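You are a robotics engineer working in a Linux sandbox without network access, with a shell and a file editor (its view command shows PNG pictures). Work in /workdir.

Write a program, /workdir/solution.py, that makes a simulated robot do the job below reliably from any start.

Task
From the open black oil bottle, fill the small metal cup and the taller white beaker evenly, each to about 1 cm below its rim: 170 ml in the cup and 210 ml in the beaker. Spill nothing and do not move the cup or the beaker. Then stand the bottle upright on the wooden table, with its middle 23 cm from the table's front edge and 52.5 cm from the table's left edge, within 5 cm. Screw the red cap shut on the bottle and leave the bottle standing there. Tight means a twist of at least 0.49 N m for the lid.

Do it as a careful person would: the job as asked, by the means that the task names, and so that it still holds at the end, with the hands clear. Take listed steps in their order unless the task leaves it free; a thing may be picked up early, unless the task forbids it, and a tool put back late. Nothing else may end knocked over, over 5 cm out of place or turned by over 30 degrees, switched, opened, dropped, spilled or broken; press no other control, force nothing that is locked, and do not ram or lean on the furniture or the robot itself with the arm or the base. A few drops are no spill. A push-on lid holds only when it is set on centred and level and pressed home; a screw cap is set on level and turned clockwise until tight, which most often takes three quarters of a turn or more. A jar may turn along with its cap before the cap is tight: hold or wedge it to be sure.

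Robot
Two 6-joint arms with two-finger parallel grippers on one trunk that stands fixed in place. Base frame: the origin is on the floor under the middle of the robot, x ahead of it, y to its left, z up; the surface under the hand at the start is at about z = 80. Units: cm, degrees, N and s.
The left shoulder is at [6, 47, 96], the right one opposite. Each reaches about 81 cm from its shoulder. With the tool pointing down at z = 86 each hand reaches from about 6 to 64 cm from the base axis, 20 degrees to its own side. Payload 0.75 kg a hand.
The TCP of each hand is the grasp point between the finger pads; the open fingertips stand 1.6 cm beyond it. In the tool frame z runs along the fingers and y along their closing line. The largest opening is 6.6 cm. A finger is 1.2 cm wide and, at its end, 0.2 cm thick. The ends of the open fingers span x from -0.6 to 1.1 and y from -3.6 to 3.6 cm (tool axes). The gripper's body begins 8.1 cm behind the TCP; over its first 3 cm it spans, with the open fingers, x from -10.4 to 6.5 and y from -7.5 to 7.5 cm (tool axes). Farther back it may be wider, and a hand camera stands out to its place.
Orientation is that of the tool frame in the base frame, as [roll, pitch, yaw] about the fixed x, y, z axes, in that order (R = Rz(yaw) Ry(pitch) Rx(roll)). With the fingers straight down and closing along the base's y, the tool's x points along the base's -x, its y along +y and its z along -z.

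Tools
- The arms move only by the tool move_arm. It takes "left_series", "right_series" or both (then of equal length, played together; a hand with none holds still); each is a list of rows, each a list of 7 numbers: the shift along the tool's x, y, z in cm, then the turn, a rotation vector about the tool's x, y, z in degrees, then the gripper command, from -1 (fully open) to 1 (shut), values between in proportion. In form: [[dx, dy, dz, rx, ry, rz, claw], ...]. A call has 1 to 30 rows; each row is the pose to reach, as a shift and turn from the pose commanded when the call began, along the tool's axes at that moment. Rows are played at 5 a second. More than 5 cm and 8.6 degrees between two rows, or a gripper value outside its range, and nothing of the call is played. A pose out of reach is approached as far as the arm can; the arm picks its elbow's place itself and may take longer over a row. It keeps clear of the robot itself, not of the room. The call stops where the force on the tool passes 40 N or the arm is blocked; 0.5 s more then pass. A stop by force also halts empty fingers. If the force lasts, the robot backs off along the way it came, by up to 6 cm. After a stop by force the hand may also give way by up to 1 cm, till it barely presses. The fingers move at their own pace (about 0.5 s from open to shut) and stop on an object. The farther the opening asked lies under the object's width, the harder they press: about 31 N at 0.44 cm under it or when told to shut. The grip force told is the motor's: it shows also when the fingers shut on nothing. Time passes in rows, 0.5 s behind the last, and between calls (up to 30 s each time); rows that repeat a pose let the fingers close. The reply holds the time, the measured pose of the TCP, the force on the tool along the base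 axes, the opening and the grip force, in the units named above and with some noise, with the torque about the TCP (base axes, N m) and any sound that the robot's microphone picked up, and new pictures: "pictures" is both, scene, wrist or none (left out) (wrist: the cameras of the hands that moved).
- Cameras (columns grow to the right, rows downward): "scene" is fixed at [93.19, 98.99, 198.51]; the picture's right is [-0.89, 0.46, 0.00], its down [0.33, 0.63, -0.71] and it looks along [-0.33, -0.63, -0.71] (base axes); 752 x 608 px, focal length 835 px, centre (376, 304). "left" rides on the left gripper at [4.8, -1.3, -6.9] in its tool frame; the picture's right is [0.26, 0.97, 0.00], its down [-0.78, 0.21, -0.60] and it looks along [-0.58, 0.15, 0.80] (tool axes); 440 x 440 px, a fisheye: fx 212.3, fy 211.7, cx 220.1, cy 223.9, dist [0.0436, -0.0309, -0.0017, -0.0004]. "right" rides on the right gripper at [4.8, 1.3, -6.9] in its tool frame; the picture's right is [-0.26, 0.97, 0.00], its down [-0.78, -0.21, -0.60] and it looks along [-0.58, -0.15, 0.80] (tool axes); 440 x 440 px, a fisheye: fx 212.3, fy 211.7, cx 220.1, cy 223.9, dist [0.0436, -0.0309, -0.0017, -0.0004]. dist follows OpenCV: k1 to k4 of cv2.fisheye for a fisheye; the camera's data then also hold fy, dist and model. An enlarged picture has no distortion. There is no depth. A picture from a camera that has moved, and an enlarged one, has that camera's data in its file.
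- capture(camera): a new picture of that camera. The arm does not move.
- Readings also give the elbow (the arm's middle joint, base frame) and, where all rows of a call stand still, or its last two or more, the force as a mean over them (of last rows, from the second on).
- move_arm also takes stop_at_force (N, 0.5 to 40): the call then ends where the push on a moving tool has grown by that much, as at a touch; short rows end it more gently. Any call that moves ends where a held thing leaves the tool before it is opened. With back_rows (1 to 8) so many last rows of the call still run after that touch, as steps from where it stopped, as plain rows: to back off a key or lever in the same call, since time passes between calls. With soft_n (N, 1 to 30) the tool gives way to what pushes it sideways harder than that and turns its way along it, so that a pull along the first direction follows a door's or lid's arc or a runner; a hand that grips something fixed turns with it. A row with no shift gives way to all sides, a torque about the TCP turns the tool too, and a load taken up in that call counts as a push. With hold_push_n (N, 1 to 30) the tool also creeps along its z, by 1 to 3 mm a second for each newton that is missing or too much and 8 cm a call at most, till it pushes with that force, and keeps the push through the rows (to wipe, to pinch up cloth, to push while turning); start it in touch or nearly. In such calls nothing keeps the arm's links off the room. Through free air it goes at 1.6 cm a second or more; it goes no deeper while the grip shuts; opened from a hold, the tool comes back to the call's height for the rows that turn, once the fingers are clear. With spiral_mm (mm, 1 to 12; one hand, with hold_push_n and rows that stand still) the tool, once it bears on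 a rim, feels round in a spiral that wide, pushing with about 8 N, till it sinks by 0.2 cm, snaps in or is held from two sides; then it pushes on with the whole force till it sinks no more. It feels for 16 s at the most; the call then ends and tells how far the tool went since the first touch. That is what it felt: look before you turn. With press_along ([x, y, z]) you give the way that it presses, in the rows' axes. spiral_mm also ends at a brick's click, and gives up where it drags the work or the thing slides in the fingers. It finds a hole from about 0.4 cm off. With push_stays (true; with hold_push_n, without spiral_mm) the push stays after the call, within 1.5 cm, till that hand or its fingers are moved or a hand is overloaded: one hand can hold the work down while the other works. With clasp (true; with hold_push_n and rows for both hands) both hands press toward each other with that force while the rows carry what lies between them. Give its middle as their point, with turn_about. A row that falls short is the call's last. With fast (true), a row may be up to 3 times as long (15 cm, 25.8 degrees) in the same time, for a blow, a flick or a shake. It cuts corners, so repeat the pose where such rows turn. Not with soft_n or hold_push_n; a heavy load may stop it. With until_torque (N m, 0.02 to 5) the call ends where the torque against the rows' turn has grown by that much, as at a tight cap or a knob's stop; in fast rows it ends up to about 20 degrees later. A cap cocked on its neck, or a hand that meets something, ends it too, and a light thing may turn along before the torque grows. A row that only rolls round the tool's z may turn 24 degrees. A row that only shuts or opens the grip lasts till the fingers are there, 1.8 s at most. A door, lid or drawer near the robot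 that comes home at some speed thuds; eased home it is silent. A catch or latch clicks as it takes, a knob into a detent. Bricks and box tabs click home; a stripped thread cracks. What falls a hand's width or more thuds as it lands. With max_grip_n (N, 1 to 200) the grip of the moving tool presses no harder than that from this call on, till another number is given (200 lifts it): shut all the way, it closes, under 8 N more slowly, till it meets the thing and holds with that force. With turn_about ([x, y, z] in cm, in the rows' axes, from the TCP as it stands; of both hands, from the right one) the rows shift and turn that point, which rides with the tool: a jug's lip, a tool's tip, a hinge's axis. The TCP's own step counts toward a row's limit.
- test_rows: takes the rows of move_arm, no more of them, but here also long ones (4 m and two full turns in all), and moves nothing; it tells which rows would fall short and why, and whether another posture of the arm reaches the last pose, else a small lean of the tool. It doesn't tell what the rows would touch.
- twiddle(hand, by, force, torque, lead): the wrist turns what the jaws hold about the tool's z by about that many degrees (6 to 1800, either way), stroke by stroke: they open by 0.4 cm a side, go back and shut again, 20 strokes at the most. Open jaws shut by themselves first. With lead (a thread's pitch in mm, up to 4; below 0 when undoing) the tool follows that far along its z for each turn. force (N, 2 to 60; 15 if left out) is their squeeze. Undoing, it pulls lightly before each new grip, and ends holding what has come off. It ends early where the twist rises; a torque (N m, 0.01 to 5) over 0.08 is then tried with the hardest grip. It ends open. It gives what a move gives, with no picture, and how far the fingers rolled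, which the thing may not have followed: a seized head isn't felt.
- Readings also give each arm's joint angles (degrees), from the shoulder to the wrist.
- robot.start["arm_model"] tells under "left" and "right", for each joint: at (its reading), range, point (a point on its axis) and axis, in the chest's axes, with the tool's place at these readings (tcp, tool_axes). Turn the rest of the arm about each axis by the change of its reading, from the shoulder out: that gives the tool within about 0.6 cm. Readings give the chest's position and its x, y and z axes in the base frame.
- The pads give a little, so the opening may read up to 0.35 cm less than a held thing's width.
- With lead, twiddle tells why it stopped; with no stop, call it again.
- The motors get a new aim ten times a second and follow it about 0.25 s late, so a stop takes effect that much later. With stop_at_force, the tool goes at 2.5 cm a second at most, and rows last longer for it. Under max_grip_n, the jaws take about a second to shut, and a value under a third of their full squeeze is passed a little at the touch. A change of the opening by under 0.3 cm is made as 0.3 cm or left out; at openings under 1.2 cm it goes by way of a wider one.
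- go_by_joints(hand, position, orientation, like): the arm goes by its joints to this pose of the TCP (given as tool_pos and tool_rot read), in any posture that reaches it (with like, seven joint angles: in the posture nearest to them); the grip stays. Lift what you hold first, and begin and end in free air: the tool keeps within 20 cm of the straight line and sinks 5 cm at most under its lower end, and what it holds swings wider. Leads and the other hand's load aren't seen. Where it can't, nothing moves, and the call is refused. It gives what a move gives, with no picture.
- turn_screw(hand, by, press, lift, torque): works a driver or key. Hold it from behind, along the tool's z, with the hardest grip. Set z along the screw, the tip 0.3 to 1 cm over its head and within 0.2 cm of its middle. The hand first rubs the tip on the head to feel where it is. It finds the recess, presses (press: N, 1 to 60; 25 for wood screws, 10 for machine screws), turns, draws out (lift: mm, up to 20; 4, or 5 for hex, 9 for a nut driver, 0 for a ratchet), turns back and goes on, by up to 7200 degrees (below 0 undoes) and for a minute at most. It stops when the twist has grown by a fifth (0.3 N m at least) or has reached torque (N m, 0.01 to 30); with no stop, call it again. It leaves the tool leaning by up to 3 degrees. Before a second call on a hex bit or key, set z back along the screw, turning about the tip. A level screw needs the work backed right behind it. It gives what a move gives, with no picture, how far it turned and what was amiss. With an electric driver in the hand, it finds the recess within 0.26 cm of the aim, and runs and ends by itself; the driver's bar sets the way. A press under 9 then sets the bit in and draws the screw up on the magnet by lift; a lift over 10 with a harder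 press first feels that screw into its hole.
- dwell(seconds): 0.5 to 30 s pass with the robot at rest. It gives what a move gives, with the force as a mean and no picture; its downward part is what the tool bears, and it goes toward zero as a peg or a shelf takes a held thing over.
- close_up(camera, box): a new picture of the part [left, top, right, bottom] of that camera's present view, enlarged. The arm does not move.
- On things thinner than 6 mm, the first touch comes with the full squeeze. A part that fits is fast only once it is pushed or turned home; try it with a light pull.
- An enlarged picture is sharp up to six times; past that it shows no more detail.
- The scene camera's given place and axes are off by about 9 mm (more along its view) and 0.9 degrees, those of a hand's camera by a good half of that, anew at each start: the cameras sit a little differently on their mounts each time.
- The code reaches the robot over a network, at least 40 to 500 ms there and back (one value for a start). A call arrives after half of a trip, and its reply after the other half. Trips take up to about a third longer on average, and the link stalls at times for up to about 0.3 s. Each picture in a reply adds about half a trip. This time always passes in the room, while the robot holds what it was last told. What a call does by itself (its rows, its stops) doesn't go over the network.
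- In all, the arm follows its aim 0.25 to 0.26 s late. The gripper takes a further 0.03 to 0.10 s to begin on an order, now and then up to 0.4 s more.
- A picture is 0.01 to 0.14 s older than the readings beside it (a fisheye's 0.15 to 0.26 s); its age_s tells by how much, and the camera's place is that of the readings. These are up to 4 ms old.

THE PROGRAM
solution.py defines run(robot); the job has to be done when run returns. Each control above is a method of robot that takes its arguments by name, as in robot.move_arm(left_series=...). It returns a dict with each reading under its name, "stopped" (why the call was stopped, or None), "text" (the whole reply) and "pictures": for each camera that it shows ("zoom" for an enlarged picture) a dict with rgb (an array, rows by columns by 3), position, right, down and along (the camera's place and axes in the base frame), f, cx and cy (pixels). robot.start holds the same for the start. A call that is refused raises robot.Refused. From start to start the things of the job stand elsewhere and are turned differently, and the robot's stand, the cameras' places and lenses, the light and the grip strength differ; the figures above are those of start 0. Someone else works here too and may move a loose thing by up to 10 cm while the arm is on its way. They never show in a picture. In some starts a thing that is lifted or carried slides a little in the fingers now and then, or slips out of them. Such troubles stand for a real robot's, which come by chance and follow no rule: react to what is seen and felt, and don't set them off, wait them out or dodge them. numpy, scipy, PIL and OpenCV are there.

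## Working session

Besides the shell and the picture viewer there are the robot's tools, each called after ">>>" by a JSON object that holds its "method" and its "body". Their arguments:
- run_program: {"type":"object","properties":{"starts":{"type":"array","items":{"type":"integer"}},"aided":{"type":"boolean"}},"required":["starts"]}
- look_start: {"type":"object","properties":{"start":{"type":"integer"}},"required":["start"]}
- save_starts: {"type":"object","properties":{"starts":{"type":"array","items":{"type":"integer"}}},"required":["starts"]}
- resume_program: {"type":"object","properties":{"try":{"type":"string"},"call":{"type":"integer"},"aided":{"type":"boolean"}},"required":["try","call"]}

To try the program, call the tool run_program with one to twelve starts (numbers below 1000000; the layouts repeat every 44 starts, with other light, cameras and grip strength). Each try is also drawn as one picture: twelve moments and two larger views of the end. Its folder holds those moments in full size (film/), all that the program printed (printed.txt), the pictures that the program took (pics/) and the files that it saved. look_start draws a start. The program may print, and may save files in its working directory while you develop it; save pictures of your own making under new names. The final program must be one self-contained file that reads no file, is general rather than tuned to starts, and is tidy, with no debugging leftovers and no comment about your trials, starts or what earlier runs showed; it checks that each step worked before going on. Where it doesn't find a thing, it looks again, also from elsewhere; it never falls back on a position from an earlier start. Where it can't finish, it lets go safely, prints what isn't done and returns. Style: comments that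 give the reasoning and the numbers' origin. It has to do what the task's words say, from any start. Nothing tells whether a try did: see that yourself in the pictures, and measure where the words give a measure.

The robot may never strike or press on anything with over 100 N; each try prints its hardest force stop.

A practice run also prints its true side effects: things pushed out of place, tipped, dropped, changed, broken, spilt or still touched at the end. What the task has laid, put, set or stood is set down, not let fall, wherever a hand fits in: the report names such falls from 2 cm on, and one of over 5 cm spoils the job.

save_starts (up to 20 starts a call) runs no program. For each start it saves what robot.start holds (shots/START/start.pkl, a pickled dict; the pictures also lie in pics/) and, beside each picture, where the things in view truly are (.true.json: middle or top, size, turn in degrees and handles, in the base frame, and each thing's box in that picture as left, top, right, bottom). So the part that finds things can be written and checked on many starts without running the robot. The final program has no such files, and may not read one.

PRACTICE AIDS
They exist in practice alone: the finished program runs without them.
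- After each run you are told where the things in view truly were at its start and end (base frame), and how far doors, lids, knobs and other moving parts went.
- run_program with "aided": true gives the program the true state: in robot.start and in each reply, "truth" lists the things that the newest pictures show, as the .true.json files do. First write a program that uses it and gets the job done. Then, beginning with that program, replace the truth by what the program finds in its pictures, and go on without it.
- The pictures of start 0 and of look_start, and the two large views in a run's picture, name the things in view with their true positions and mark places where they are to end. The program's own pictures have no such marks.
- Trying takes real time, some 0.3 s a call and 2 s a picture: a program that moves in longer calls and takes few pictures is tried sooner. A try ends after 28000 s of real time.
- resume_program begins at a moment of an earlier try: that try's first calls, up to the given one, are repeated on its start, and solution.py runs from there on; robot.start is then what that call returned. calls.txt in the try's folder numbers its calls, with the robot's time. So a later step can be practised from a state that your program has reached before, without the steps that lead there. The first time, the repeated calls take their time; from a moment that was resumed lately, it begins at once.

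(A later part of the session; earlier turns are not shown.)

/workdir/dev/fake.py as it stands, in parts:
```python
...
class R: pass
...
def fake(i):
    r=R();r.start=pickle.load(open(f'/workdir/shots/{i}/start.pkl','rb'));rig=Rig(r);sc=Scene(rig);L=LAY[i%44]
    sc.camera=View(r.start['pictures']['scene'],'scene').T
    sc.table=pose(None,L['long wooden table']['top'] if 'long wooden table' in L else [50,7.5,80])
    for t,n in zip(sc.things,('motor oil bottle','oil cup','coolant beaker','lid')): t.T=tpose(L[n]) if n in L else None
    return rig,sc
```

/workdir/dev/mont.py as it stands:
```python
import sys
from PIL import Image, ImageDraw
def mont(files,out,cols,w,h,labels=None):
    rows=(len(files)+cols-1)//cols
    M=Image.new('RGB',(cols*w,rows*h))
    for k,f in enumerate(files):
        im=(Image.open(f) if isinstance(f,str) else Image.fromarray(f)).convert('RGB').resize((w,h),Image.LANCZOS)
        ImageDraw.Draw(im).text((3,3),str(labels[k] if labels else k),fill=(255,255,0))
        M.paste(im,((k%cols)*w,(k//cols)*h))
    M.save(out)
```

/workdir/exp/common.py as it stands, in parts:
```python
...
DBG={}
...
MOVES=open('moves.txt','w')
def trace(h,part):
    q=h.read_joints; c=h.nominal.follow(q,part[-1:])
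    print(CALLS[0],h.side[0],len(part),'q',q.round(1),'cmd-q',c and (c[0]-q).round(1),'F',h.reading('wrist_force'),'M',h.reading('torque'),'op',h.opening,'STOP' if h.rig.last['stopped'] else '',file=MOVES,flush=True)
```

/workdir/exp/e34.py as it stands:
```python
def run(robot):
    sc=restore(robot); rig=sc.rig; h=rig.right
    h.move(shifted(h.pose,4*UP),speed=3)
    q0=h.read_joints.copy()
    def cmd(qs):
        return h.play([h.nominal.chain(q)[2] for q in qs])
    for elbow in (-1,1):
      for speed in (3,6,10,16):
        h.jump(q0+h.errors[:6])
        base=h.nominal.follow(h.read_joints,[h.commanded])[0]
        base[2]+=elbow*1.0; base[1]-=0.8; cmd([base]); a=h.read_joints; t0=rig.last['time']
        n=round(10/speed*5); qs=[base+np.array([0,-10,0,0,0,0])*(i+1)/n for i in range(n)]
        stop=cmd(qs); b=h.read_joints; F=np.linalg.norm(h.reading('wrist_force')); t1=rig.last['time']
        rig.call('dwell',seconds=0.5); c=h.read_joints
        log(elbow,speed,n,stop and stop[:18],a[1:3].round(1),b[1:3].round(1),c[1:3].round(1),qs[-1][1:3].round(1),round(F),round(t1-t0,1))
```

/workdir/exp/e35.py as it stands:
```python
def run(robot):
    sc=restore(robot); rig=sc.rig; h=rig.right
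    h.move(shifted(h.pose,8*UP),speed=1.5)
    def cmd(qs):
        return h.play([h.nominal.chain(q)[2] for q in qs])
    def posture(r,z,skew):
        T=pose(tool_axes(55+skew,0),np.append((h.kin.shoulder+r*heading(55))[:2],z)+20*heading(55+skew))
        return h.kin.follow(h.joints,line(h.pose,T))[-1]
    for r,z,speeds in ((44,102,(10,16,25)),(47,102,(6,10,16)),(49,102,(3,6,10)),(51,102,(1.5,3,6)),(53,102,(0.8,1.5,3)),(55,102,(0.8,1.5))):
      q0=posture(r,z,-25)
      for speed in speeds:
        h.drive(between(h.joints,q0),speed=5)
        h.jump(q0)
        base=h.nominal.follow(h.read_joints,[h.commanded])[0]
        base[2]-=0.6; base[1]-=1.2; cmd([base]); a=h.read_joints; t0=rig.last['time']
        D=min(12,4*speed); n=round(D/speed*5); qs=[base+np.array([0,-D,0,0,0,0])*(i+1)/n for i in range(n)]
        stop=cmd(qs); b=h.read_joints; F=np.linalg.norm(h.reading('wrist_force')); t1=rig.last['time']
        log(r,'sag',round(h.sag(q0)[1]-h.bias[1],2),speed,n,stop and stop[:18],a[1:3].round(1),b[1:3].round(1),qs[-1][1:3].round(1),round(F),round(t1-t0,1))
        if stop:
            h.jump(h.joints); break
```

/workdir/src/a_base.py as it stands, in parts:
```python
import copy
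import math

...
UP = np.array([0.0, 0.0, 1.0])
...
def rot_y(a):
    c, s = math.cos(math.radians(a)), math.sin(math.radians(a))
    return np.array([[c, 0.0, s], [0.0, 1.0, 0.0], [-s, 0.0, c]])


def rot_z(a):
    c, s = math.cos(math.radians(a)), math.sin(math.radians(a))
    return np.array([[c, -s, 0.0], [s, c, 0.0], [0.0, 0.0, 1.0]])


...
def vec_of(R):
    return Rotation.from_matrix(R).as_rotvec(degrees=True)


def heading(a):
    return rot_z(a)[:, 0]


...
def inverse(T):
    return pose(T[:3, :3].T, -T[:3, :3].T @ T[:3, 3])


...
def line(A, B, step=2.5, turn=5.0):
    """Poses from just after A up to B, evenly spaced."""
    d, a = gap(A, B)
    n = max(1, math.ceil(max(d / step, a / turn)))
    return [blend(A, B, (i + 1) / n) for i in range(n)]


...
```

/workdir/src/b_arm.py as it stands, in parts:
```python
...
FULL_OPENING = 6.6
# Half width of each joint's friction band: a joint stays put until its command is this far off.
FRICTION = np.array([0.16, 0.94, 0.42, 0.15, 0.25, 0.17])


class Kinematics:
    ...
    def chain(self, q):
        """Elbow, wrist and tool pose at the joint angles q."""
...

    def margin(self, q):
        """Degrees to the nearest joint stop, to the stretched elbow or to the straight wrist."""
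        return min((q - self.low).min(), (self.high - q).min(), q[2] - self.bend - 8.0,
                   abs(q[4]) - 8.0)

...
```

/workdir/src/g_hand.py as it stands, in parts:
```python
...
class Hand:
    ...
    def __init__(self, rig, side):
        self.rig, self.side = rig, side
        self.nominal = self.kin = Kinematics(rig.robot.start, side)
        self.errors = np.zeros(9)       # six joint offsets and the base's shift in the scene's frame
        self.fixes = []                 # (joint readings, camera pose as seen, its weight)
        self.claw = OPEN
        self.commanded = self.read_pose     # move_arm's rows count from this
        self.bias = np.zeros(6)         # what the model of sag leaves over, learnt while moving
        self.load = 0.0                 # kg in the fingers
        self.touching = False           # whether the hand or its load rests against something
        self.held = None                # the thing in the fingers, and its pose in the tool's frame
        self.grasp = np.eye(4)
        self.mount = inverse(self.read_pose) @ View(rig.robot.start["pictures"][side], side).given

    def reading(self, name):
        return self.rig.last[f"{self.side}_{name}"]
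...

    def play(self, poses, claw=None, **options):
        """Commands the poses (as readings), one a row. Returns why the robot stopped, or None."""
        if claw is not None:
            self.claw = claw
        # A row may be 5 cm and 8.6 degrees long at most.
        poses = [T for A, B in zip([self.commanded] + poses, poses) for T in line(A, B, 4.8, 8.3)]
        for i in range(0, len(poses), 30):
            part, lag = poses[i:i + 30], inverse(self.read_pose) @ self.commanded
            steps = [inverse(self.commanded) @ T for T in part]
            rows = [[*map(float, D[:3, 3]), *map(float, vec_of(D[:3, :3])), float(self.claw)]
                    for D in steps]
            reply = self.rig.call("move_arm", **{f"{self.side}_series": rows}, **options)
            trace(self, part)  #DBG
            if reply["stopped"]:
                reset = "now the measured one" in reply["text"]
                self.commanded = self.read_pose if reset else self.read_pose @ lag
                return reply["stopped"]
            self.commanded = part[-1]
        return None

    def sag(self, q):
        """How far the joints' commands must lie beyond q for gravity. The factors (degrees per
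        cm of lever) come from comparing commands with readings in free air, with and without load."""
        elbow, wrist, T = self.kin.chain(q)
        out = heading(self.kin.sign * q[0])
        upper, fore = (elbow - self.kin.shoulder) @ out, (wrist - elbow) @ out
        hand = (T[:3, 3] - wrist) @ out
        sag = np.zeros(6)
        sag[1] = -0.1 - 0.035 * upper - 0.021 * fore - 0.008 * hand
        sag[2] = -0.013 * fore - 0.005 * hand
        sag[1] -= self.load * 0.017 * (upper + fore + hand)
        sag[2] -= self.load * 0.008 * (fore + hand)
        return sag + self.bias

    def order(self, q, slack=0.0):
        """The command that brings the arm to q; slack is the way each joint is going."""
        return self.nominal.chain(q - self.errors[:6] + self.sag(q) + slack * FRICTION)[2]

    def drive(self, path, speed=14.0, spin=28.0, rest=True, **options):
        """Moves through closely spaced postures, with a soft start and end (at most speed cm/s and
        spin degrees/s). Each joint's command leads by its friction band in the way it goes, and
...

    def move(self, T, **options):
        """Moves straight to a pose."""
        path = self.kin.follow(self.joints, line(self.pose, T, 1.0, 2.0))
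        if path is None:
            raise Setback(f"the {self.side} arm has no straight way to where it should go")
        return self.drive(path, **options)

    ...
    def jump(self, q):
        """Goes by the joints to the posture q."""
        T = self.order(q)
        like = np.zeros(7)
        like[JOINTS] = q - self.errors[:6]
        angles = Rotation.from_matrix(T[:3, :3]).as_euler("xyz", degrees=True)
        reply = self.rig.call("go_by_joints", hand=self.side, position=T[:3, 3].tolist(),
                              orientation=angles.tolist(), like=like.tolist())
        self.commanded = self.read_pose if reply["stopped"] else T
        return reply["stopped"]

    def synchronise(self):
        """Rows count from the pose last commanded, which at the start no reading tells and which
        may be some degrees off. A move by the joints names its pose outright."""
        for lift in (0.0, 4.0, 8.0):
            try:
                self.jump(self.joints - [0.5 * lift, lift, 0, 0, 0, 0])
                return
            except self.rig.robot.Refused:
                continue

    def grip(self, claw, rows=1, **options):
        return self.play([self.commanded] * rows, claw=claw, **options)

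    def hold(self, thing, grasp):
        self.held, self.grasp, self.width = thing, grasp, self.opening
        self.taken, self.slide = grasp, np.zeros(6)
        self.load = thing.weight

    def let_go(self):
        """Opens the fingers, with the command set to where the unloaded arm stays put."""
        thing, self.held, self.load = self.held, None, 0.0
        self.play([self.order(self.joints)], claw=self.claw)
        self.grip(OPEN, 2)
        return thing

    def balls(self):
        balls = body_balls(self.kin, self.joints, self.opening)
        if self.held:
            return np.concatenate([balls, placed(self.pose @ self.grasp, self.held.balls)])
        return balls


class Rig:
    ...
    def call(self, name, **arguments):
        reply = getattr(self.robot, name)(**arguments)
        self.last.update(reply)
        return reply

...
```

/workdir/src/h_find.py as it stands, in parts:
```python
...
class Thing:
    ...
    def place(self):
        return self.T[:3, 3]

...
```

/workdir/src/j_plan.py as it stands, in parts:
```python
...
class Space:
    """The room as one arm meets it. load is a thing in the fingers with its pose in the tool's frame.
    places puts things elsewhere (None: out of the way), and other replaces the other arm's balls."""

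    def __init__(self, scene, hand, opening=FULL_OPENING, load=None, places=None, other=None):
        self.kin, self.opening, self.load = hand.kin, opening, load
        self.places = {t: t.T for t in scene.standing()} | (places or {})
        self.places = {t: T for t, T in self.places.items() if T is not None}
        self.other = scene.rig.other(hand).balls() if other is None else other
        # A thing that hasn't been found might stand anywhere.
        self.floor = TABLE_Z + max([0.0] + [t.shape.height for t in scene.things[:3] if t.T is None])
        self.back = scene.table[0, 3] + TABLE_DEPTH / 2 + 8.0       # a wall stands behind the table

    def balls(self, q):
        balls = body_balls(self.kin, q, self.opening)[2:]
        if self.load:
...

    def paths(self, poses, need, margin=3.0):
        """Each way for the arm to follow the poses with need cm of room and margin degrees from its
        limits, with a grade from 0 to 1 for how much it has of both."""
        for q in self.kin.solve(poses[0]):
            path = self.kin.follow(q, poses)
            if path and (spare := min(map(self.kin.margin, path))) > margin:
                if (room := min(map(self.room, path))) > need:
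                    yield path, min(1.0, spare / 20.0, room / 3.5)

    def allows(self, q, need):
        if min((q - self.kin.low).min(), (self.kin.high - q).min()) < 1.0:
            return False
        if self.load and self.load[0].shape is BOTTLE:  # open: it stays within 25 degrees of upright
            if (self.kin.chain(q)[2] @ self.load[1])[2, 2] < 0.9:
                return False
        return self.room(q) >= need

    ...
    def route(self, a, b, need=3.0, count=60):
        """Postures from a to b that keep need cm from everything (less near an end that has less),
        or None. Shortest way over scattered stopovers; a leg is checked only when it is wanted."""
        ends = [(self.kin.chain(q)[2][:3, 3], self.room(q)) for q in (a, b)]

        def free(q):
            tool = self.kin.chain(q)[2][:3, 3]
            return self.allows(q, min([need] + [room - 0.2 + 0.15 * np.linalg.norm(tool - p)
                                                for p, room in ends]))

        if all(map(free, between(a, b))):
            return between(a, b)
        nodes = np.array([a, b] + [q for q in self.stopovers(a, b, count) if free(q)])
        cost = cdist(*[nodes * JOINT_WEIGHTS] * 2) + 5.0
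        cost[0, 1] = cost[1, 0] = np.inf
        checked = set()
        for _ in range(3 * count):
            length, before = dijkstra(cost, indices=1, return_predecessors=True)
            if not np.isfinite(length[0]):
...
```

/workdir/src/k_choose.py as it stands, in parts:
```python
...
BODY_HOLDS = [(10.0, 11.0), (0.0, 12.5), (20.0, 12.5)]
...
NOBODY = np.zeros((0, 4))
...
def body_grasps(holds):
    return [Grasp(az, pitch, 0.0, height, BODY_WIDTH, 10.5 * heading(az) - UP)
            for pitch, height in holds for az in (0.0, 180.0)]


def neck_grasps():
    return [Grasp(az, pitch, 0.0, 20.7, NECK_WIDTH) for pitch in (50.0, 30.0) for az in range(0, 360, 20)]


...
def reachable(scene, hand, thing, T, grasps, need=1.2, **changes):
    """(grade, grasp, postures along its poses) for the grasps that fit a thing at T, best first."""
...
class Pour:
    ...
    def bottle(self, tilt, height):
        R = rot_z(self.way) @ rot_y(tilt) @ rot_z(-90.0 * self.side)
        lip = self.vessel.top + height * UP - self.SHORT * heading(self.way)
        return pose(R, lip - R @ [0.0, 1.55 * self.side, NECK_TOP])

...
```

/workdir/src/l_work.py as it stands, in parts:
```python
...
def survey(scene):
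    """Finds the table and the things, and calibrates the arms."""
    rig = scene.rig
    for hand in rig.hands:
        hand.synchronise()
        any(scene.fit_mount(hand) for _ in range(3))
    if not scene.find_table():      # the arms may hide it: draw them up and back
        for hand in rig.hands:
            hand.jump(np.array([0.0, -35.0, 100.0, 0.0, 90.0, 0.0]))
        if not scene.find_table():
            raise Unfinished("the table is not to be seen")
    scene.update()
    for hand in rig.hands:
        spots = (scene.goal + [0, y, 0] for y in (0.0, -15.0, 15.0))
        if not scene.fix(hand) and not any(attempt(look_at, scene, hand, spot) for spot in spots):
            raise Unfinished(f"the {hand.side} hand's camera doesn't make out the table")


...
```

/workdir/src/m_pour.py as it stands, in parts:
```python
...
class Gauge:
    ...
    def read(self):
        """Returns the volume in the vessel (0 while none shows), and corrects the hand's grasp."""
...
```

```bash
cd /workdir && ls runs | tail -12 && ls runs/026_start1 | head -30 && ls runs/027_start1 runs/031* | head -40; for d in runs/027_start1 runs/028* runs/029* runs/030* runs/031*; do echo $d; wc -l $d/moves.txt; done
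```

```text
023_start0
024_start0
025_start0
026_start1
026_start2
026_start3
026_start4
027_start1
028_start1
029_start1
030_start1
031_start1
calls.txt
ck_beaker_235.txt
ck_cup_169.txt
film
film.png
log.txt
pics
printed.txt
solution.py
walls.pkl
runs/027_start1:
calls.txt
ck_held_68.txt
film
film.png
log.txt
moves.txt
pics
printed.txt
solution.py
walls.pkl

runs/031_start1:
calls.txt
film
film.png
log.txt
moves.txt
printed.txt
solution.py
walls.pkl
runs/027_start1
48 runs/027_start1/moves.txt
runs/028_start1
107 runs/028_start1/moves.txt
runs/029_start1
72 runs/029_start1/moves.txt
runs/030_start1
17 runs/030_start1/moves.txt
runs/031_start1
47 runs/031_start1/moves.txt
```

```bash
cd /workdir && cat dev/fake.py dev/t_plan.py dev/lib.py; ls exp dev
```

```text
exec(open('/workdir/dev/lib.py').read())
def layouts():
    L={}
    for i in list(range(48))+[88,89]:
        for c in ['left','right','scene']:
            for t in json.load(open(f'/workdir/shots/{i}/pics/000_{c}.true.json'))['things']: L.setdefault(i%44,{})[t['name']]=t
    return L
LAY=layouts()
class R: pass
def put(h,q):
    full=np.zeros(7);full[JOINTS]=q;T=h.kin.chain(q)[2]
    h.rig.last.update({h.side+'_joint angles':full,h.side+'_tool_pos':T[:3,3],h.side+'_tool_rot':Rotation.from_matrix(T[:3,:3]).as_euler('xyz',degrees=True)})
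def fake(i):
    r=R();r.start=pickle.load(open(f'/workdir/shots/{i}/start.pkl','rb'));rig=Rig(r);sc=Scene(rig);L=LAY[i%44]
    sc.camera=View(r.start['pictures']['scene'],'scene').T
    sc.table=pose(None,L['long wooden table']['top'] if 'long wooden table' in L else [50,7.5,80])
    for t,n in zip(sc.things,('motor oil bottle','oil cup','coolant beaker','lid')): t.T=tpose(L[n]) if n in L else None
    return rig,sc
exec(open('/workdir/dev/fake.py').read())
import warnings;warnings.simplefilter('ignore')
PARK=np.array([-10,-35,115,0,90,0.])
for i in eval(sys.argv[1]):
    rig,sc=fake(i);t0=time.time();put(rig.left,PARK);out=f'{i:2d}'
    g=[hold_grade(sc,h,[sc.cup,sc.beaker]) for h in BODY_HOLDS]
    w=[(reachable(sc,rig.right,sc.bottle,sc.bottle.T,body_grasps([h])) or [(-9,)])[0][0] for h in BODY_HOLDS]
    print(out,np.array(g),np.array(w),f'[{time.time()-t0:.1f}]',flush=True)
import glob,pickle,json,sys,time
log=lambda *a:None
dump=log
exec(''.join(open(f).read() for f in sorted(glob.glob('/workdir/src/[a-y]_*.py'))))
from PIL import Image
sys.path.insert(0,'/workdir/dev')
from mont import mont
np.set_printoptions(suppress=True,precision=2,linewidth=200)
def load_view(path,camera=None):
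    d=json.load(open(path[:-4]+'.json'));d['rgb']=np.array(Image.open(path).convert('RGB'))
    return View(d,camera or path[:-4].split('_')[-1])
def tpose(t):
    c=t['centre'];return pose(rot_z(t['yaw']),[c[0],c[1],80.0])
def bright(v,g=0.7): return np.ascontiguousarray((255*(v.rgb/255.)**g).astype(np.uint8))
def draw(im,v,shape,T,col=(0,255,0),r=1):
    p,_=shape.outline(apply(inverse(T),v.T[:3,3]),150)
    for u in v.project(apply(T,p)): cv2.circle(im,tuple(np.int32(u*16)),r*16,col,-1,cv2.LINE_AA,4)
    return im
dev:
beaker.pkl
bottle.pkl
bundle.py
camerr.py
cols.py
cup.pkl
fake.py
fing.py
fitfinger.py
fitshape.py
fittable.py
hidden.pkl
hidden.py
hidden2.py
lag.py
last.py
lay.py
lib.py
lid.pkl
mont.py
pics.py
plat.py
probe.py
prof.py
t_dbg.py
t_find.py
t_force.py
t_level.py
t_park.py
t_plan.py
walls.py

exp:
common.py
e1.py
e10.py
e11.py
e12.py
e13.py
e2.py
e3.py
e30.py
e31.py
e32.py
e33.py
e34.py
e35.py
e4.py
e5.py
e6.py
e7.py
e8.py
e8b.py
e9.py
lib7.py
w.py
```

```bash
cd /workdir && cat exp/e32.py | head -30; sed -n '1,107p' runs/028_start1/moves.txt | cut -c1-105 | awk 'NR%3==0'
```

```text
def run(robot):
    sc=restore(robot); rig=sc.rig; h=rig.right
    R=h.pose[:3,:3]; az0=azimuth(R[:,2])
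    h.move(shifted(h.pose,14*UP),speed=3)
    out=open('speed.pkl','wb')
    def at(az,r,z,skew=25):
        Rz=rot_z(az+skew-az0)@R
        return pose(Rz,np.append((h.kin.shoulder+r*heading(az))[:2],z)+20*Rz[:,2])
    for r in (40,48,53,56):
        T=at(55,r,108,-45)
        for _ in range(3):
            if not h.move(T,speed=3): break
        log('at',r,h.joints.round())
        for name,d in (('up',8*UP),('in',-7*heading(55))):
            for speed in (2,5,8,11,14):
                res=[]
                for A in (shifted(T,d),T):
                    q0=h.joints; path=h.kin.follow(q0,line(h.pose,A,1.0,2.0))
                    stop=h.drive(path,speed=speed,rest=False)
                    pickle.dump((r,name,speed,q0,path,h.joints,stop,h.reading('wrist_force'),h.reading('torque')),out); out.flush()
                    res.append((stop and stop[11:17], round(np.linalg.norm(h.reading('wrist_force')))))
                    for _ in range(3):
                        if not stop or not h.move(A,speed=2): break
                log(r,name,speed,res)
                if res[0][0] and res[1][0]: break
71 r 30 q [  55.6   18.   101.8 -119.1   50.8  129.1] cmd-q [ 0.  -3.4 -0.3 -0.5  0.8 -0.1] F [12.5, 16.6
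74 r 3 q [  55.6   10.6   95.6 -107.5   46.3  112.2] cmd-q [ 0.1 -3.2 -0.9 -1.2  0.3  0.2] F [1.4, 3.1, -
77 r 12 q [  55.5   11.    95.7 -108.6   46.4  112.6] cmd-q [ 0.1 -3.3 -1.  -0.5  0.2 -0.2] F [1.5, 2.6, 
80 r 8 q [  55.5   16.3  103.2 -118.7   51.7  129.1] cmd-q [ 0.1 -0.8  0.1 -1.2  0.7  0.5] F [1.5, 1.4, 2
83 r 5 q [  55.4   11.2   95.8 -108.6   46.6  113.2] cmd-q [ 0.2 -3.4 -1.  -0.6  0.1 -0.4] F [2.2, 2.3, -
86 r 28 q [  55.3   15.9  104.2 -120.    51.1  130.1] cmd-q [ 0.2 -0.6 -1.3 -0.1  0.7 -0.5] F [-9.6, -13.
89 r 7 q [  55.6    5.7  120.  -122.6   54.1  135.5] cmd-q [ 0.2 -2.9 -0.1 -1.   0.7  0.1] F [9.9, 13.8, 
92 r 5 q [  55.3   16.1  103.7 -119.2   50.9  129.4] cmd-q [ 0.1 -0.7 -1.1 -0.5  0.8 -0.2] F [-10.1, -13.
95 r 25 q [  55.4   29.9   81.4 -112.7   48.   119.3] cmd-q [ 0.2 -1.9 -0.9 -0.6  0.6 -0.2] F [-5.0, -6.2
98 r 29 q [  55.5   30.2   81.2 -112.2   48.2  118.6] cmd-q [ 0.1 -1.  -0.2 -1.   0.6  0.3] F [2.7, 1.7, 
101 r 8 q [  55.5   26.6   72.8 -101.5   44.8  102.4] cmd-q [ 0.1 -3.8 -1.2 -0.3  0.2 -0.5] F [1.2, 3.4, 
104 r 6 q [  55.5   29.4   81.6 -112.9   47.9  119.6] cmd-q [ 0.1 -0.8 -0.6 -0.7  0.8 -0.3] F [1.4, 2.3, 
107 r 28 q [  55.5   18.8  101.2 -119.3   51.1  128.9] cmd-q [ 0.1 -3.4 -0.3 -0.3  0.7 -0.3] F [12.5, 17.
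110 r 11 q [  55.5   29.6   81.5 -112.8   48.   119.3] cmd-q [-0.1 -0.9 -1.2 -0.7  0.2 -0.2] F [-12.8, -1
113 r 5 q [  55.6   19.   101.  -118.8   51.3  128.9] cmd-q [ 0.1 -3.5 -0.1 -0.8  0.5 -0.2] F [11.5, 14.9
116 r 4 q [  55.4   29.5   81.5 -112.4   47.8  119. ] cmd-q [ 0.1 -0.9 -1.3 -0.7  0.4 -0.2] F [-12.6, -15
119 r 28 q [  55.6   40.4   63.  -105.7   46.2  108.9] cmd-q [ 0.1 -1.2 -0.  -1.2  0.3  0.4] F [0.2, 0.2,
122 r 8 q [ 55.5  39.5  52.7 -93.1  44.   90.9] cmd-q [ 0.1 -4.9 -1.2 -0.7  0.2 -0.3] F [6.9, 8.7, -13.6]
125 r 5 q [  55.5   39.1   63.6 -106.1   45.8  109.3] cmd-q [ 0.1 -1.3 -0.3 -1.   0.4  0.1] F [3.3, 3.8, 
128 r 28 q [  55.5   27.2   87.1 -114.3   48.8  121.9] cmd-q [-0.  -3.7 -0.1 -1.3  0.6  0.4] F [12.1, 19.
131 r 29 q [  55.7   25.7   86.5 -115.3   48.8  122.4] cmd-q [-0.1 -1.2  0.3 -0.2  0.5 -0. ] F [4.1, 6.7,
134 r 27 q [  55.6   26.9   87.5 -115.5   49.2  122.8] cmd-q [ 0.  -1.4  0.1  0.1  0.1 -0.2] F [5.1, 6.1,
137 r 29 q [  55.6   27.2   87.3 -114.4   49.1  122.5] cmd-q [-0.  -1.3  0.5 -0.6  0.2  0. ] F [4.2, 4.8,
140 r 30 q [  55.5   26.8   88.3 -115.6   49.   123.3] cmd-q [ 0.  -1.1 -0.1  0.2  0.3 -0.4] F [3.6, 3.9,
143 r 30 q [ 55.7  49.2  31.  -83.   45.6  76.7] cmd-q [-0.1 -0.9  2.2 -1.1 -0.1  1.4] F [-16.4, -26.0, -
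146 r 5 q [ 55.6  49.3  49.6 -99.8  45.  101.2] cmd-q [-0.  -2.6  0.2 -0.5  0.1 -0.4] F [2.7, 4.4, -0.5] 
149 r 10 q [ 55.6  48.9  36.4 -85.4  45.5  80.8] cmd-q [ -0.2  -2.1  12.6 -14.6  -0.1  19.4] F [-15.5, -2
152 r 19 q [ 55.7  49.   38.2 -86.   46.3  82.8] cmd-q [ -0.1  -3.1  10.4 -13.9  -1.2  17.2] F [-15.0, -2
155 r 29 q [ 55.8  48.9  35.2 -85.2  45.5  80.1] cmd-q [ -0.2  -3.2  13.5 -14.5  -0.7  19.8] F [-2.5, -1.
158 r 4 q [ 55.6  48.6  32.7 -83.7  44.9  77.5] cmd-q [-0.2 -3.7 -0.2 -0.4 -0.3  0.3] F [7.6, 13.7, -13.5
161 r 29 q [ 55.6  48.8  35.1 -84.2  44.9  79.8] cmd-q [  0.   -3.1  13.8 -15.7  -0.2  20.4] F [-1.0, -1.
164 r 5 q [ 55.7  48.7  34.2 -84.8  44.9  79.5] cmd-q [ -0.2  -2.2  14.9 -15.2  -0.1  20.6] F [-16.5, -24
167 r 27 q [ 55.7  48.7  36.7 -85.4  45.   80.9] cmd-q [ -0.2  -3.1  12.  -14.4  -0.4  18.9] F [-15.9, -2
170 r 30 q [ 55.8  48.7  38.5 -85.3  45.   81.7] cmd-q [ -0.3 -19.6  39.2 -26.4   2.8  35.3] F [-7.0, -11
173 r 15 q [ 55.8  48.5  41.4 -86.8  44.7  84.4] cmd-q [ -0.2  -2.9   7.2 -13.   -0.1  15.5] F [-14.5, -2
```

```bash
cd /workdir && cat > dev/t_wrist.py <<'EOF'
exec(open('/workdir/dev/fake.py').read())
import re
rig,sc=fake(1)
def levers(kin,q):
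    fore=rot_z(kin.sign*q[0])@rot_y(q[1]+q[2]); R=kin.chain(q)[2][:3,:3]
    ax=[kin.sign*fore[:,2],(fore@rot_z(kin.sign*q[3]))[:,1],kin.sign*R[:,2]]
    t=np.cross(R[:,2],UP)
    return np.array([a@t for a in ax[:2]]+[ax[2]@np.cross(R[:,0],UP)])
for run in ['027','028','029','030','031']:
    rows=[];prev={}
    for l in open(f'/workdir/runs/{run}_start1/moves.txt'):
        m=re.match(r'(\d+) (\w) (\d+) q \[(.*?)\] cmd-q \[(.*?)\].*op (\S+)',l)
        if not m: continue
        q=np.array(m[4].split(),float);c=np.array(m[5].split(),float);h=rig.left if m[2]=='l' else rig.right
        p=prev.get(m[2]);prev[m[2]]=q
        if p is None or 'STOP' in l or np.abs(c[2:]).max()>2 or int(m[3])==30: continue
        rows.append((float(m[6])<6,levers(h.kin,q),np.sign(q-p)[3:]*(np.abs(q-p)[3:]>0.5),c[3:]))
    for ld in (0,1):
        r=[x for x in rows if x[0]==ld]
        if len(r)<6: continue
        for j in range(3):
            rr=[x for x in r if x[2][j]]
            A=np.array([[x[1][j],x[2][j]] for x in rr]);b=np.array([x[3][j] for x in rr])
            s=np.linalg.lstsq(A,b,rcond=None)[0]
            print(run,ld,j+3,len(rr),s,'res',(A@s-b).std().round(2),'raw',np.sqrt((b**2).mean()).round(2),'lev',np.abs(A[:,0]).mean().round(2))
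EOF
python3 dev/t_wrist.py; cat exp/e33.py exp/e34.py exp/e35.py | grep -n "rest" 
```

```text
027 0 3 9 [ 0.71 -0.24] res 0.2 raw 0.31 lev 0.41
027 0 4 9 [0.34 0.01] res 0.15 raw 0.3 lev 0.67
027 0 5 8 [ 6.08 -0.07] res 0.16 raw 0.24 lev 0.02
027 1 3 18 [1.06 0.01] res 0.35 raw 0.79 lev 0.62
027 1 4 17 [0.61 0.07] res 0.22 raw 0.44 lev 0.54
027 1 5 19 [6.77 0.04] res 0.28 raw 0.33 lev 0.02
028 1 3 62 [1.06 0.26] res 0.36 raw 0.78 lev 0.64
028 1 4 60 [0.93 0.09] res 0.18 raw 0.52 lev 0.46
028 1 5 64 [1.93 0.2 ] res 0.34 raw 0.41 lev 0.03
029 1 3 1 [-0.  0.] res 0.0 raw 0.0 lev 0.55
2:    sc=restore(robot); rig=sc.rig; h=rig.right
17:    sc=restore(robot); rig=sc.rig; h=rig.right
32:    sc=restore(robot); rig=sc.rig; h=rig.rightTraceback (most recent call last):
  File "/workdir/dev/t_wrist.py", line 24, in <module>
    s=np.linalg.lstsq(A,b,rcond=None)[0]
      ~~~~~~~~~~~~~~~^^^^^^^^^^^^^^^^
    _assert_2d(a, b)
    ~~~~~~~~~~^^^^^^
    raise LinAlgError('%d-dimensional array given. Array must be '
            'two-dimensional' % a.ndim)
numpy.linalg.LinAlgError: 1-dimensional array given. Array must be two-dimensional
```

```bash
cd /workdir && cp -r src src_w4 && python3 - <<'EOF'
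import re
def sub(path, old, new, count=1):
    s=open(path).read()
    assert s.count(old)>=1, (path, old[:60])
    if count==1: assert s.count(old)==1, (path, old[:60], s.count(old))
    open(path,'w').write(s.replace(old,new))

# ---- b_arm
sub('src/b_arm.py','''# Half width of each joint's friction band: a joint stays put until its command is this far off.
FRICTION = np.array([0.16, 0.94, 0.42, 0.15, 0.25, 0.17])
''','''# Half width of each joint's friction band, unloaded: it stays put until its command is this far off.
FRICTION = np.array([0.16, 0.25, 0.42, 0.15, 0.25, 0.17])
# The shoulder's burden is the torque of gravity on it, in degrees of sag. Lifting a bottle at growing
# reach shows that its motor lifts freely up to this burden, slowly at 0.1 more and not at all at 0.2 more.
EASY_BURDEN = 2.25
''')
sub('src/b_arm.py','''    def margin(self, q):''','''    def sag(self, q, load):
        """How far the joints' commands must lie beyond q to bear the arm and a load (kg). The factors
        (degrees per cm of lever) come from comparing commands with readings in free air."""
        elbow, wrist, T = self.chain(q)
        upper, fore, hand = np.diff([self.shoulder, elbow, wrist, T[:3, 3]], axis=0) @ heading(self.sign * q[0])
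        forearm = rot_z(self.sign * q[0]) @ rot_y(q[1] + q[2])
        droop = (0.4 + load) * np.array([T[1, 2], -T[0, 2], 0.0])
        return np.array([
            0.0, -0.1 - 0.035 * upper - 0.021 * fore - 0.008 * hand - 0.017 * load * (upper + fore + hand),
            -0.013 * fore - 0.005 * hand - 0.008 * load * (fore + hand),
            self.sign * forearm[:, 2] @ droop, (forearm @ rot_z(self.sign * q[3]))[:, 1] @ droop, 0.0])

    def burden(self, q, load):
        return -self.sag(q, load)[1]

    def margin(self, q):''')

# ---- g_hand
sub('src/g_hand.py','''        self.bias = np.zeros(6)         # what the model of sag leaves over, learnt while moving
''','''        self.edges = np.zeros((2, 6))   # learnt corrections to each friction band's two edges
''')
sub('src/g_hand.py','''        self.held = None                # the thing in the fingers, and its pose in the tool's frame
        self.grasp = np.eye(4)
''','''        self.held = None                # the thing in the fingers
        self.width = 0.0                # the opening on it
        self.grasp = self.taken = np.eye(4)     # its pose in the tool's frame, now and as it was taken
        self.slide = np.zeros(6)        # the fitted step between these two
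''')
s=open('src/g_hand.py').read()
a=s.index('    def play(self'); b=s.index('    def move(self')
s=s[:a]+'''    def play(self, poses, claw=None, **options):
        """Commands the poses (as readings), one a row. Returns why the robot stopped, or None."""
        if claw is not None:
            self.claw = claw
        # A row may be 5 cm and 8.6 degrees long at most.
        poses = [T for A, B in zip([self.commanded] + poses, poses) for T in line(A, B, 4.8, 8.3)]
        for i in range(0, len(poses), 30):
            steps = [inverse(self.commanded) @ T for T in poses[i:i + 30]]
            rows = [[*map(float, D[:3, 3]), *map(float, vec_of(D[:3, :3])), float(self.claw)]
                    for D in steps]
            stopped = self.rig.call("move_arm", **{f"{self.side}_series": rows}, **options)["stopped"]
            trace(self, poses[i:i + 30])  #DBG
            if stopped:
                self.commanded = self.read_pose
                self.synchronise()
                return stopped
            self.commanded = self.commanded @ steps[-1]
        return None

    def band(self, q):
        """Half the width of the joints' friction bands, which grow with what the joints bear."""
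        band = FRICTION * (1.0 + self.load)
        band[1] = FRICTION[1] + 0.5 * self.kin.burden(q, self.load)
        return band

    def order(self, q, slack=0.0):
        """The command that brings the arm to q; slack is the way each joint is going, from -1 to 1."""
        lead = slack * self.band(q) + (self.edges[0] * (1 - slack) + self.edges[1] * (1 + slack)) / 2
        return self.nominal.chain(q - self.errors[:6] + self.kin.sag(q, self.load) + lead)[2]

    def learn(self, q, slack):
        """Corrects, by how far each joint ended from q, the edge of its band at which it was driven."""
        miss, band = q - self.joints, self.band(q)
        for edge, way in ((0, -1.0), (1, 1.0)):
            driven = way * slack > 0.9
            own = self.edges[edge] = np.clip(self.edges[edge] + 0.8 * miss * driven, -0.8, 0.8)
            # A band's width is known to a half, so the other edge is dragged along.
            self.edges[1 - edge] = np.clip(self.edges[1 - edge], own - band, own + band)

    def drive(self, path, speed=14.0, spin=28.0, **options):
        """Moves through closely spaced postures, with a soft start and end (at most speed cm/s and
        spin degrees/s). Each joint's command leads by its friction band in the way it goes, and in
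        the end returns to the band's middle, where the joint doesn't creep."""
        knots = np.array([self.joints] + list(path))
        poses = [self.kin.chain(q)[2] for q in knots]
        steps, turns = np.array(list(map(gap, poses[:-1], poses[1:]))), np.diff(knots, axis=0)
        overload = [self.kin.burden(q, self.load) - EASY_BURDEN for q in knots[1:]]
        lifting = np.interp(overload, [-0.05, 0.03, 0.11], [42.0, 8.0, 2.0])     # degrees/s
        cost = np.max([steps[:, 0] / speed, steps[:, 1] / spin, np.abs(turns).max(1) / (1.5 * spin),
                       -turns[:, 1] / lifting], axis=0)
        ends = np.concatenate([[0.0], np.cumsum(cost + 1e-6)])
        n = max(1, math.ceil(ends[-1] * 5 * math.pi / 2))
        times = ends[-1] * (1 - np.cos(math.pi * np.arange(n + 1) / n)) / 2
        joints = np.stack([np.interp(times, ends, column) for column in knots.T], 1)
        slack, commands = np.zeros(6), []
        for before, q in zip(joints, joints[1:]):
            slack = np.clip(slack + (q - before) / 0.04, -1.0, 1.0)
            commands.append(self.order(q, slack))
        stopped = self.play(commands + [commands[-1]] * 2 + [self.order(joints[-1])], **options)
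        DBG['miss'] = (joints[-1] - self.joints).round(2), slack.round(), self.edges.round(1).tolist()  #DBG
        print('     miss', *DBG['miss'], round(overload[-1] + EASY_BURDEN, 2), file=MOVES, flush=True)  #DBG
        if not stopped and not self.touching and "out of reach" not in self.rig.last["text"]:
            self.learn(joints[-1], slack)
        return stopped

'''+s[b:]
a=s.index('    def synchronise'); b=s.index('    def grip(')
s=s[:a]+'''    def synchronise(self, lifts=(0.0,)):
        """Rows count from the pose last commanded, which at the start and after a stop no reading
        tells. A move by the joints, here to where the arm already is, names its pose outright."""
        for lift in lifts:
            try:
                self.jump(self.joints - [0.5 * lift, lift, 0, 0, 0, 0])
                return
            except self.rig.robot.Refused:
                continue

'''+s[b:]
open('src/g_hand.py','w').write(s)
sub('src/g_hand.py','''        self.taken, self.slide = grasp, np.zeros(6)
        self.load = thing.weight
''','''        self.taken, self.slide = grasp, np.zeros(6)
        self.load, self.edges = thing.weight, np.zeros((2, 6))
''')
sub('src/g_hand.py','''        thing, self.held, self.load = self.held, None, 0.0
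''','''        thing, self.held = self.held, None
        self.load, self.edges = 0.0, np.zeros((2, 6))
''')
sub('src/l_work.py','hand.synchronise()','hand.synchronise((0.0, 4.0, 8.0))')
EOF
grep -n "rest=" src/*.py; grep -n "\.sag\|\.bias" src/*.py exp/common.py
```

```text
src/b_arm.py:78:        return -self.sag(q, load)[1]
src/g_hand.py:97:        return self.nominal.chain(q - self.errors[:6] + self.kin.sag(q, self.load) + lead)[2]
```

```bash
cd /workdir && cat > dev/ed.py <<'EOF'
def sub(path, old, new, count=1):
    path='/workdir/src/'+path
    s=open(path).read()
    assert s.count(old)>=1, (path, old[:60])
    if count==1: assert s.count(old)==1, (path, old[:60], s.count(old))
    open(path,'w').write(s.replace(old,new))
def span(path, first, until, new):
    path='/workdir/src/'+path
    s=open(path).read()
    a=s.index(first); b=s.index(until,a) if until else len(s)
    open(path,'w').write(s[:a]+new+s[b:])
EOF
python3 - <<'EOF'
import sys; sys.path.insert(0,'/workdir/dev')
from ed import *
sub('g_hand.py','''                self.commanded = self.read_pose
                self.synchronise()
''','''                # The robot now commands the pose it had reached, and the joints have sunk from there.
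                q = self.joints
                sunk = np.clip(-self.kin.sag(q, self.load) / self.band(q), -1.0, 1.0)
                self.commanded, self.in_step = self.order(q, sunk), False
                self.synchronise()
''')
sub('g_hand.py','''        self.commanded = self.read_pose     # move_arm's rows count from this
''','''        self.commanded = self.read_pose     # move_arm's rows count from this
        self.in_step = False            # whether that is known exactly
''')
sub('g_hand.py','''        self.commanded = self.read_pose if reply["stopped"] else T
        return reply["stopped"]
''','''        self.in_step = not reply["stopped"]
        self.commanded = T if self.in_step else self.read_pose
''')
sub('g_hand.py','''        for lift in lifts:
            try:
                self.jump(self.joints - [0.5 * lift, lift, 0, 0, 0, 0])
                return
            except self.rig.robot.Refused:
                continue
''','''        for lift in lifts:
            if not self.in_step:
                with contextlib.suppress(self.rig.robot.Refused):
                    self.jump(self.joints - [0.5 * lift, lift, 0, 0, 0, 0])
''')
sub('a_base.py','import copy\n','import contextlib\nimport copy\n')

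# ---- planning
sub('j_plan.py','''    places puts things elsewhere (None: out of the way), and other replaces the other arm's balls."""

    def __init__(self, scene, hand, opening=FULL_OPENING, load=None, places=None, other=None):
        self.kin, self.opening, self.load = hand.kin, opening, load
''','''    places puts things elsewhere (None: out of the way), and other replaces the other arm's balls."""

    def __init__(self, scene, hand, opening=FULL_OPENING, load=None, places=None, other=None):
        self.kin, self.opening, self.load = hand.kin, opening, load
        self.weight = load[0].weight if load else 0.0
''')
sub('j_plan.py','''    def paths(self, poses''','''    def overload(self, q):
        return self.kin.burden(q, self.weight) - EASY_BURDEN

    def paths(self, poses''')
sub('j_plan.py','''        ends = [(self.kin.chain(q)[2][:3, 3], self.room(q)) for q in (a, b)]

        def free(q):
            tool = self.kin.chain(q)[2][:3, 3]
            return self.allows(q, min([need] + [room - 0.2 + 0.15 * np.linalg.norm(tool - p)
                                                for p, room in ends]))
''','''        ends = [(self.kin.chain(q)[2][:3, 3], self.room(q)) for q in (a, b)]
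        heaviest = max(0.0, self.overload(a), self.overload(b)) + 0.02

        def free(q):
            tool = self.kin.chain(q)[2][:3, 3]
            rooms = [room - 0.2 + 0.15 * np.linalg.norm(tool - p) for p, room in ends]
            return self.overload(q) < heaviest and self.allows(q, min([need] + rooms))
''')
EOF
cat > dev/t_lift.py <<'EOF'
exec(open('/workdir/dev/fake.py').read())
import warnings;warnings.simplefilter('ignore')
for i in range(44):
    rig,sc=fake(i);out=f'{i:2d} {sc.bottle.place[:2].round()} '
    for hand,gs in ((rig.right,body_grasps(BODY_HOLDS)),(rig.right,neck_grasps()),(rig.left,body_grasps(BODY_HOLDS[:1])),(rig.left,neck_grasps())):
        w=reachable(sc,hand,sc.bottle,sc.bottle.T,gs,other=NOBODY)
        L=[(hand.kin.burden(p[0],0.6),g) for g,_,p in w if g>0]
        out+=f' | {min(L)[0]:.2f} g{min(L)[1]:.1f}' if L else ' |    -     '
    print(out,flush=True)
EOF
python3 dev/t_lift.py
```

```text
 0 [37.  1.]  | 1.99 g0.8 | 1.78 g0.3 | 2.00 g0.7 | 1.74 g0.7
 1 [55.  6.]  |    -      | 2.44 g0.1 |    -      | 2.08 g0.2
 2 [63.  9.]  |    -      |    -      |    -      | 2.29 g0.1
 3 [27.  4.]  | 1.82 g0.8 | 1.71 g0.6 | 1.92 g0.5 | 1.39 g0.3
 4 [62.  9.]  |    -      |    -      | 2.26 g0.6 | 2.25 g0.4
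 5 [ 36. -13.]  |    -      | 1.27 g0.0 | 2.23 g0.8 | 2.21 g0.2
 6 [47. 11.]  | 2.40 g0.7 | 2.41 g0.4 | 2.05 g0.1 | 1.68 g0.3
 7 [29.  5.]  | 1.98 g0.3 | 1.78 g0.1 | 1.48 g0.5 | 1.41 g0.6
 8 [34. 17.]  | 2.49 g0.0 | 2.35 g0.6 |    -      | 1.06 g0.6
 9 [27.  1.]  | 1.90 g0.6 | 1.58 g0.3 | 1.59 g0.4 | 1.52 g0.7
10 [38. 15.]  |    -      | 2.34 g0.4 | 1.37 g0.2 | 1.27 g0.8
11 [ 35. -14.]  | 1.41 g0.8 | 1.22 g0.6 |    -      | 2.25 g0.4
12 [ 32. -19.]  | 1.09 g0.8 | 0.97 g0.4 | 2.45 g0.5 | 2.38 g0.5
13 [ 24. -13.]  |    -      | 0.95 g0.1 | 2.14 g0.8 | 2.04 g0.1
14 [44. 15.]  | 2.44 g0.1 | 2.47 g0.6 | 1.90 g0.9 | 1.48 g0.5
15 [49.  5.]  |    -      | 2.24 g0.3 | 1.99 g0.8 | 1.91 g0.0
16 [36. 11.]  |    -      | 2.15 g0.3 | 1.41 g0.2 | 1.33 g0.5
17 [28.  1.]  | 1.72 g0.8 | 1.61 g0.4 | 1.99 g0.5 | 1.52 g0.5
18 [38. -5.]  | 1.78 g0.8 | 1.60 g0.3 | 2.25 g0.5 | 1.99 g0.6
19 [26. -6.]  | 1.67 g0.3 | 1.26 g0.4 | 2.06 g0.4 | 1.80 g0.7
20 [64.  6.]  | 2.66 g0.1 |    -      |    -      | 2.39 g0.4
21 [51.  5.]  |    -      | 2.31 g0.4 | 2.00 g0.9 | 1.98 g0.5
22 [35. 25.]  | 2.65 g0.1 |    -      | 1.52 g0.5 | 0.87 g0.3
23 [33. -5.]  | 1.69 g0.8 | 1.46 g0.2 | 2.19 g0.3 | 1.87 g0.0
24 [46. -7.]  | 2.04 g0.8 | 1.79 g0.8 | 2.31 g0.8 | 2.21 g0.2
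25 [41. -9.]  | 1.92 g0.9 | 1.56 g0.1 | 2.19 g0.8 | 2.18 g0.2
26 [49. 10.]  | 2.46 g0.6 | 2.44 g0.4 | 2.05 g0.7 | 1.80 g0.7
27 [67. 10.]  |    -      |    -      |    -      | 2.41 g0.5
28 [31.  7.]  |    -      | 1.91 g0.2 | 1.50 g0.5 | 1.35 g0.3
29 [37. -1.]  |    -      | 1.73 g0.4 | 2.09 g0.6 | 1.82 g0.6
30 [ 26. -18.]  | 1.14 g0.6 | 0.81 g0.8 |    -      | 2.27 g0.5
31 [ 37. -13.]  | 1.59 g0.8 | 1.31 g0.8 | 2.41 g0.3 | 2.25 g0.5
32 [45. -8.]  | 1.72 g0.5 | 1.68 g0.1 |    -      | 2.23 g0.4
33 [28. -6.]  | 1.53 g0.8 | 1.35 g0.6 |    -      | 1.80 g0.4
34 [50. -5.]  | 2.17 g0.8 | 1.96 g0.6 | 2.35 g0.8 | 2.29 g0.5
35 [39. 13.]  | 2.43 g0.5 | 2.29 g0.4 | 1.46 g0.5 | 1.34 g0.5
36 [45.  1.]  | 2.21 g0.8 | 2.00 g0.6 | 1.99 g0.8 | 1.95 g0.7
37 [51.  4.]  | 2.27 g0.1 | 2.27 g0.5 |    -      | 2.01 g0.7
38 [29.  5.]  | 2.03 g0.8 | 1.80 g0.6 | 1.76 g0.2 | 1.36 g0.1
39 [51. -6.]  | 2.02 g0.8 | 1.97 g0.5 |    -      | 2.31 g0.4
40 [ 34. -15.]  | 1.31 g0.8 | 1.17 g0.7 | 2.29 g0.8 | 2.24 g0.4
41 [47.  2.]  | 2.38 g0.0 | 2.07 g0.3 | 2.00 g0.4 | 1.96 g0.1
42 [ 24. -11.]  |    -      | 1.05 g0.5 | 2.03 g0.4 | 1.95 g0.1
43 [60.  3.]  | 2.55 g0.3 | 2.54 g0.4 |    -      | 2.33 g0.5
```

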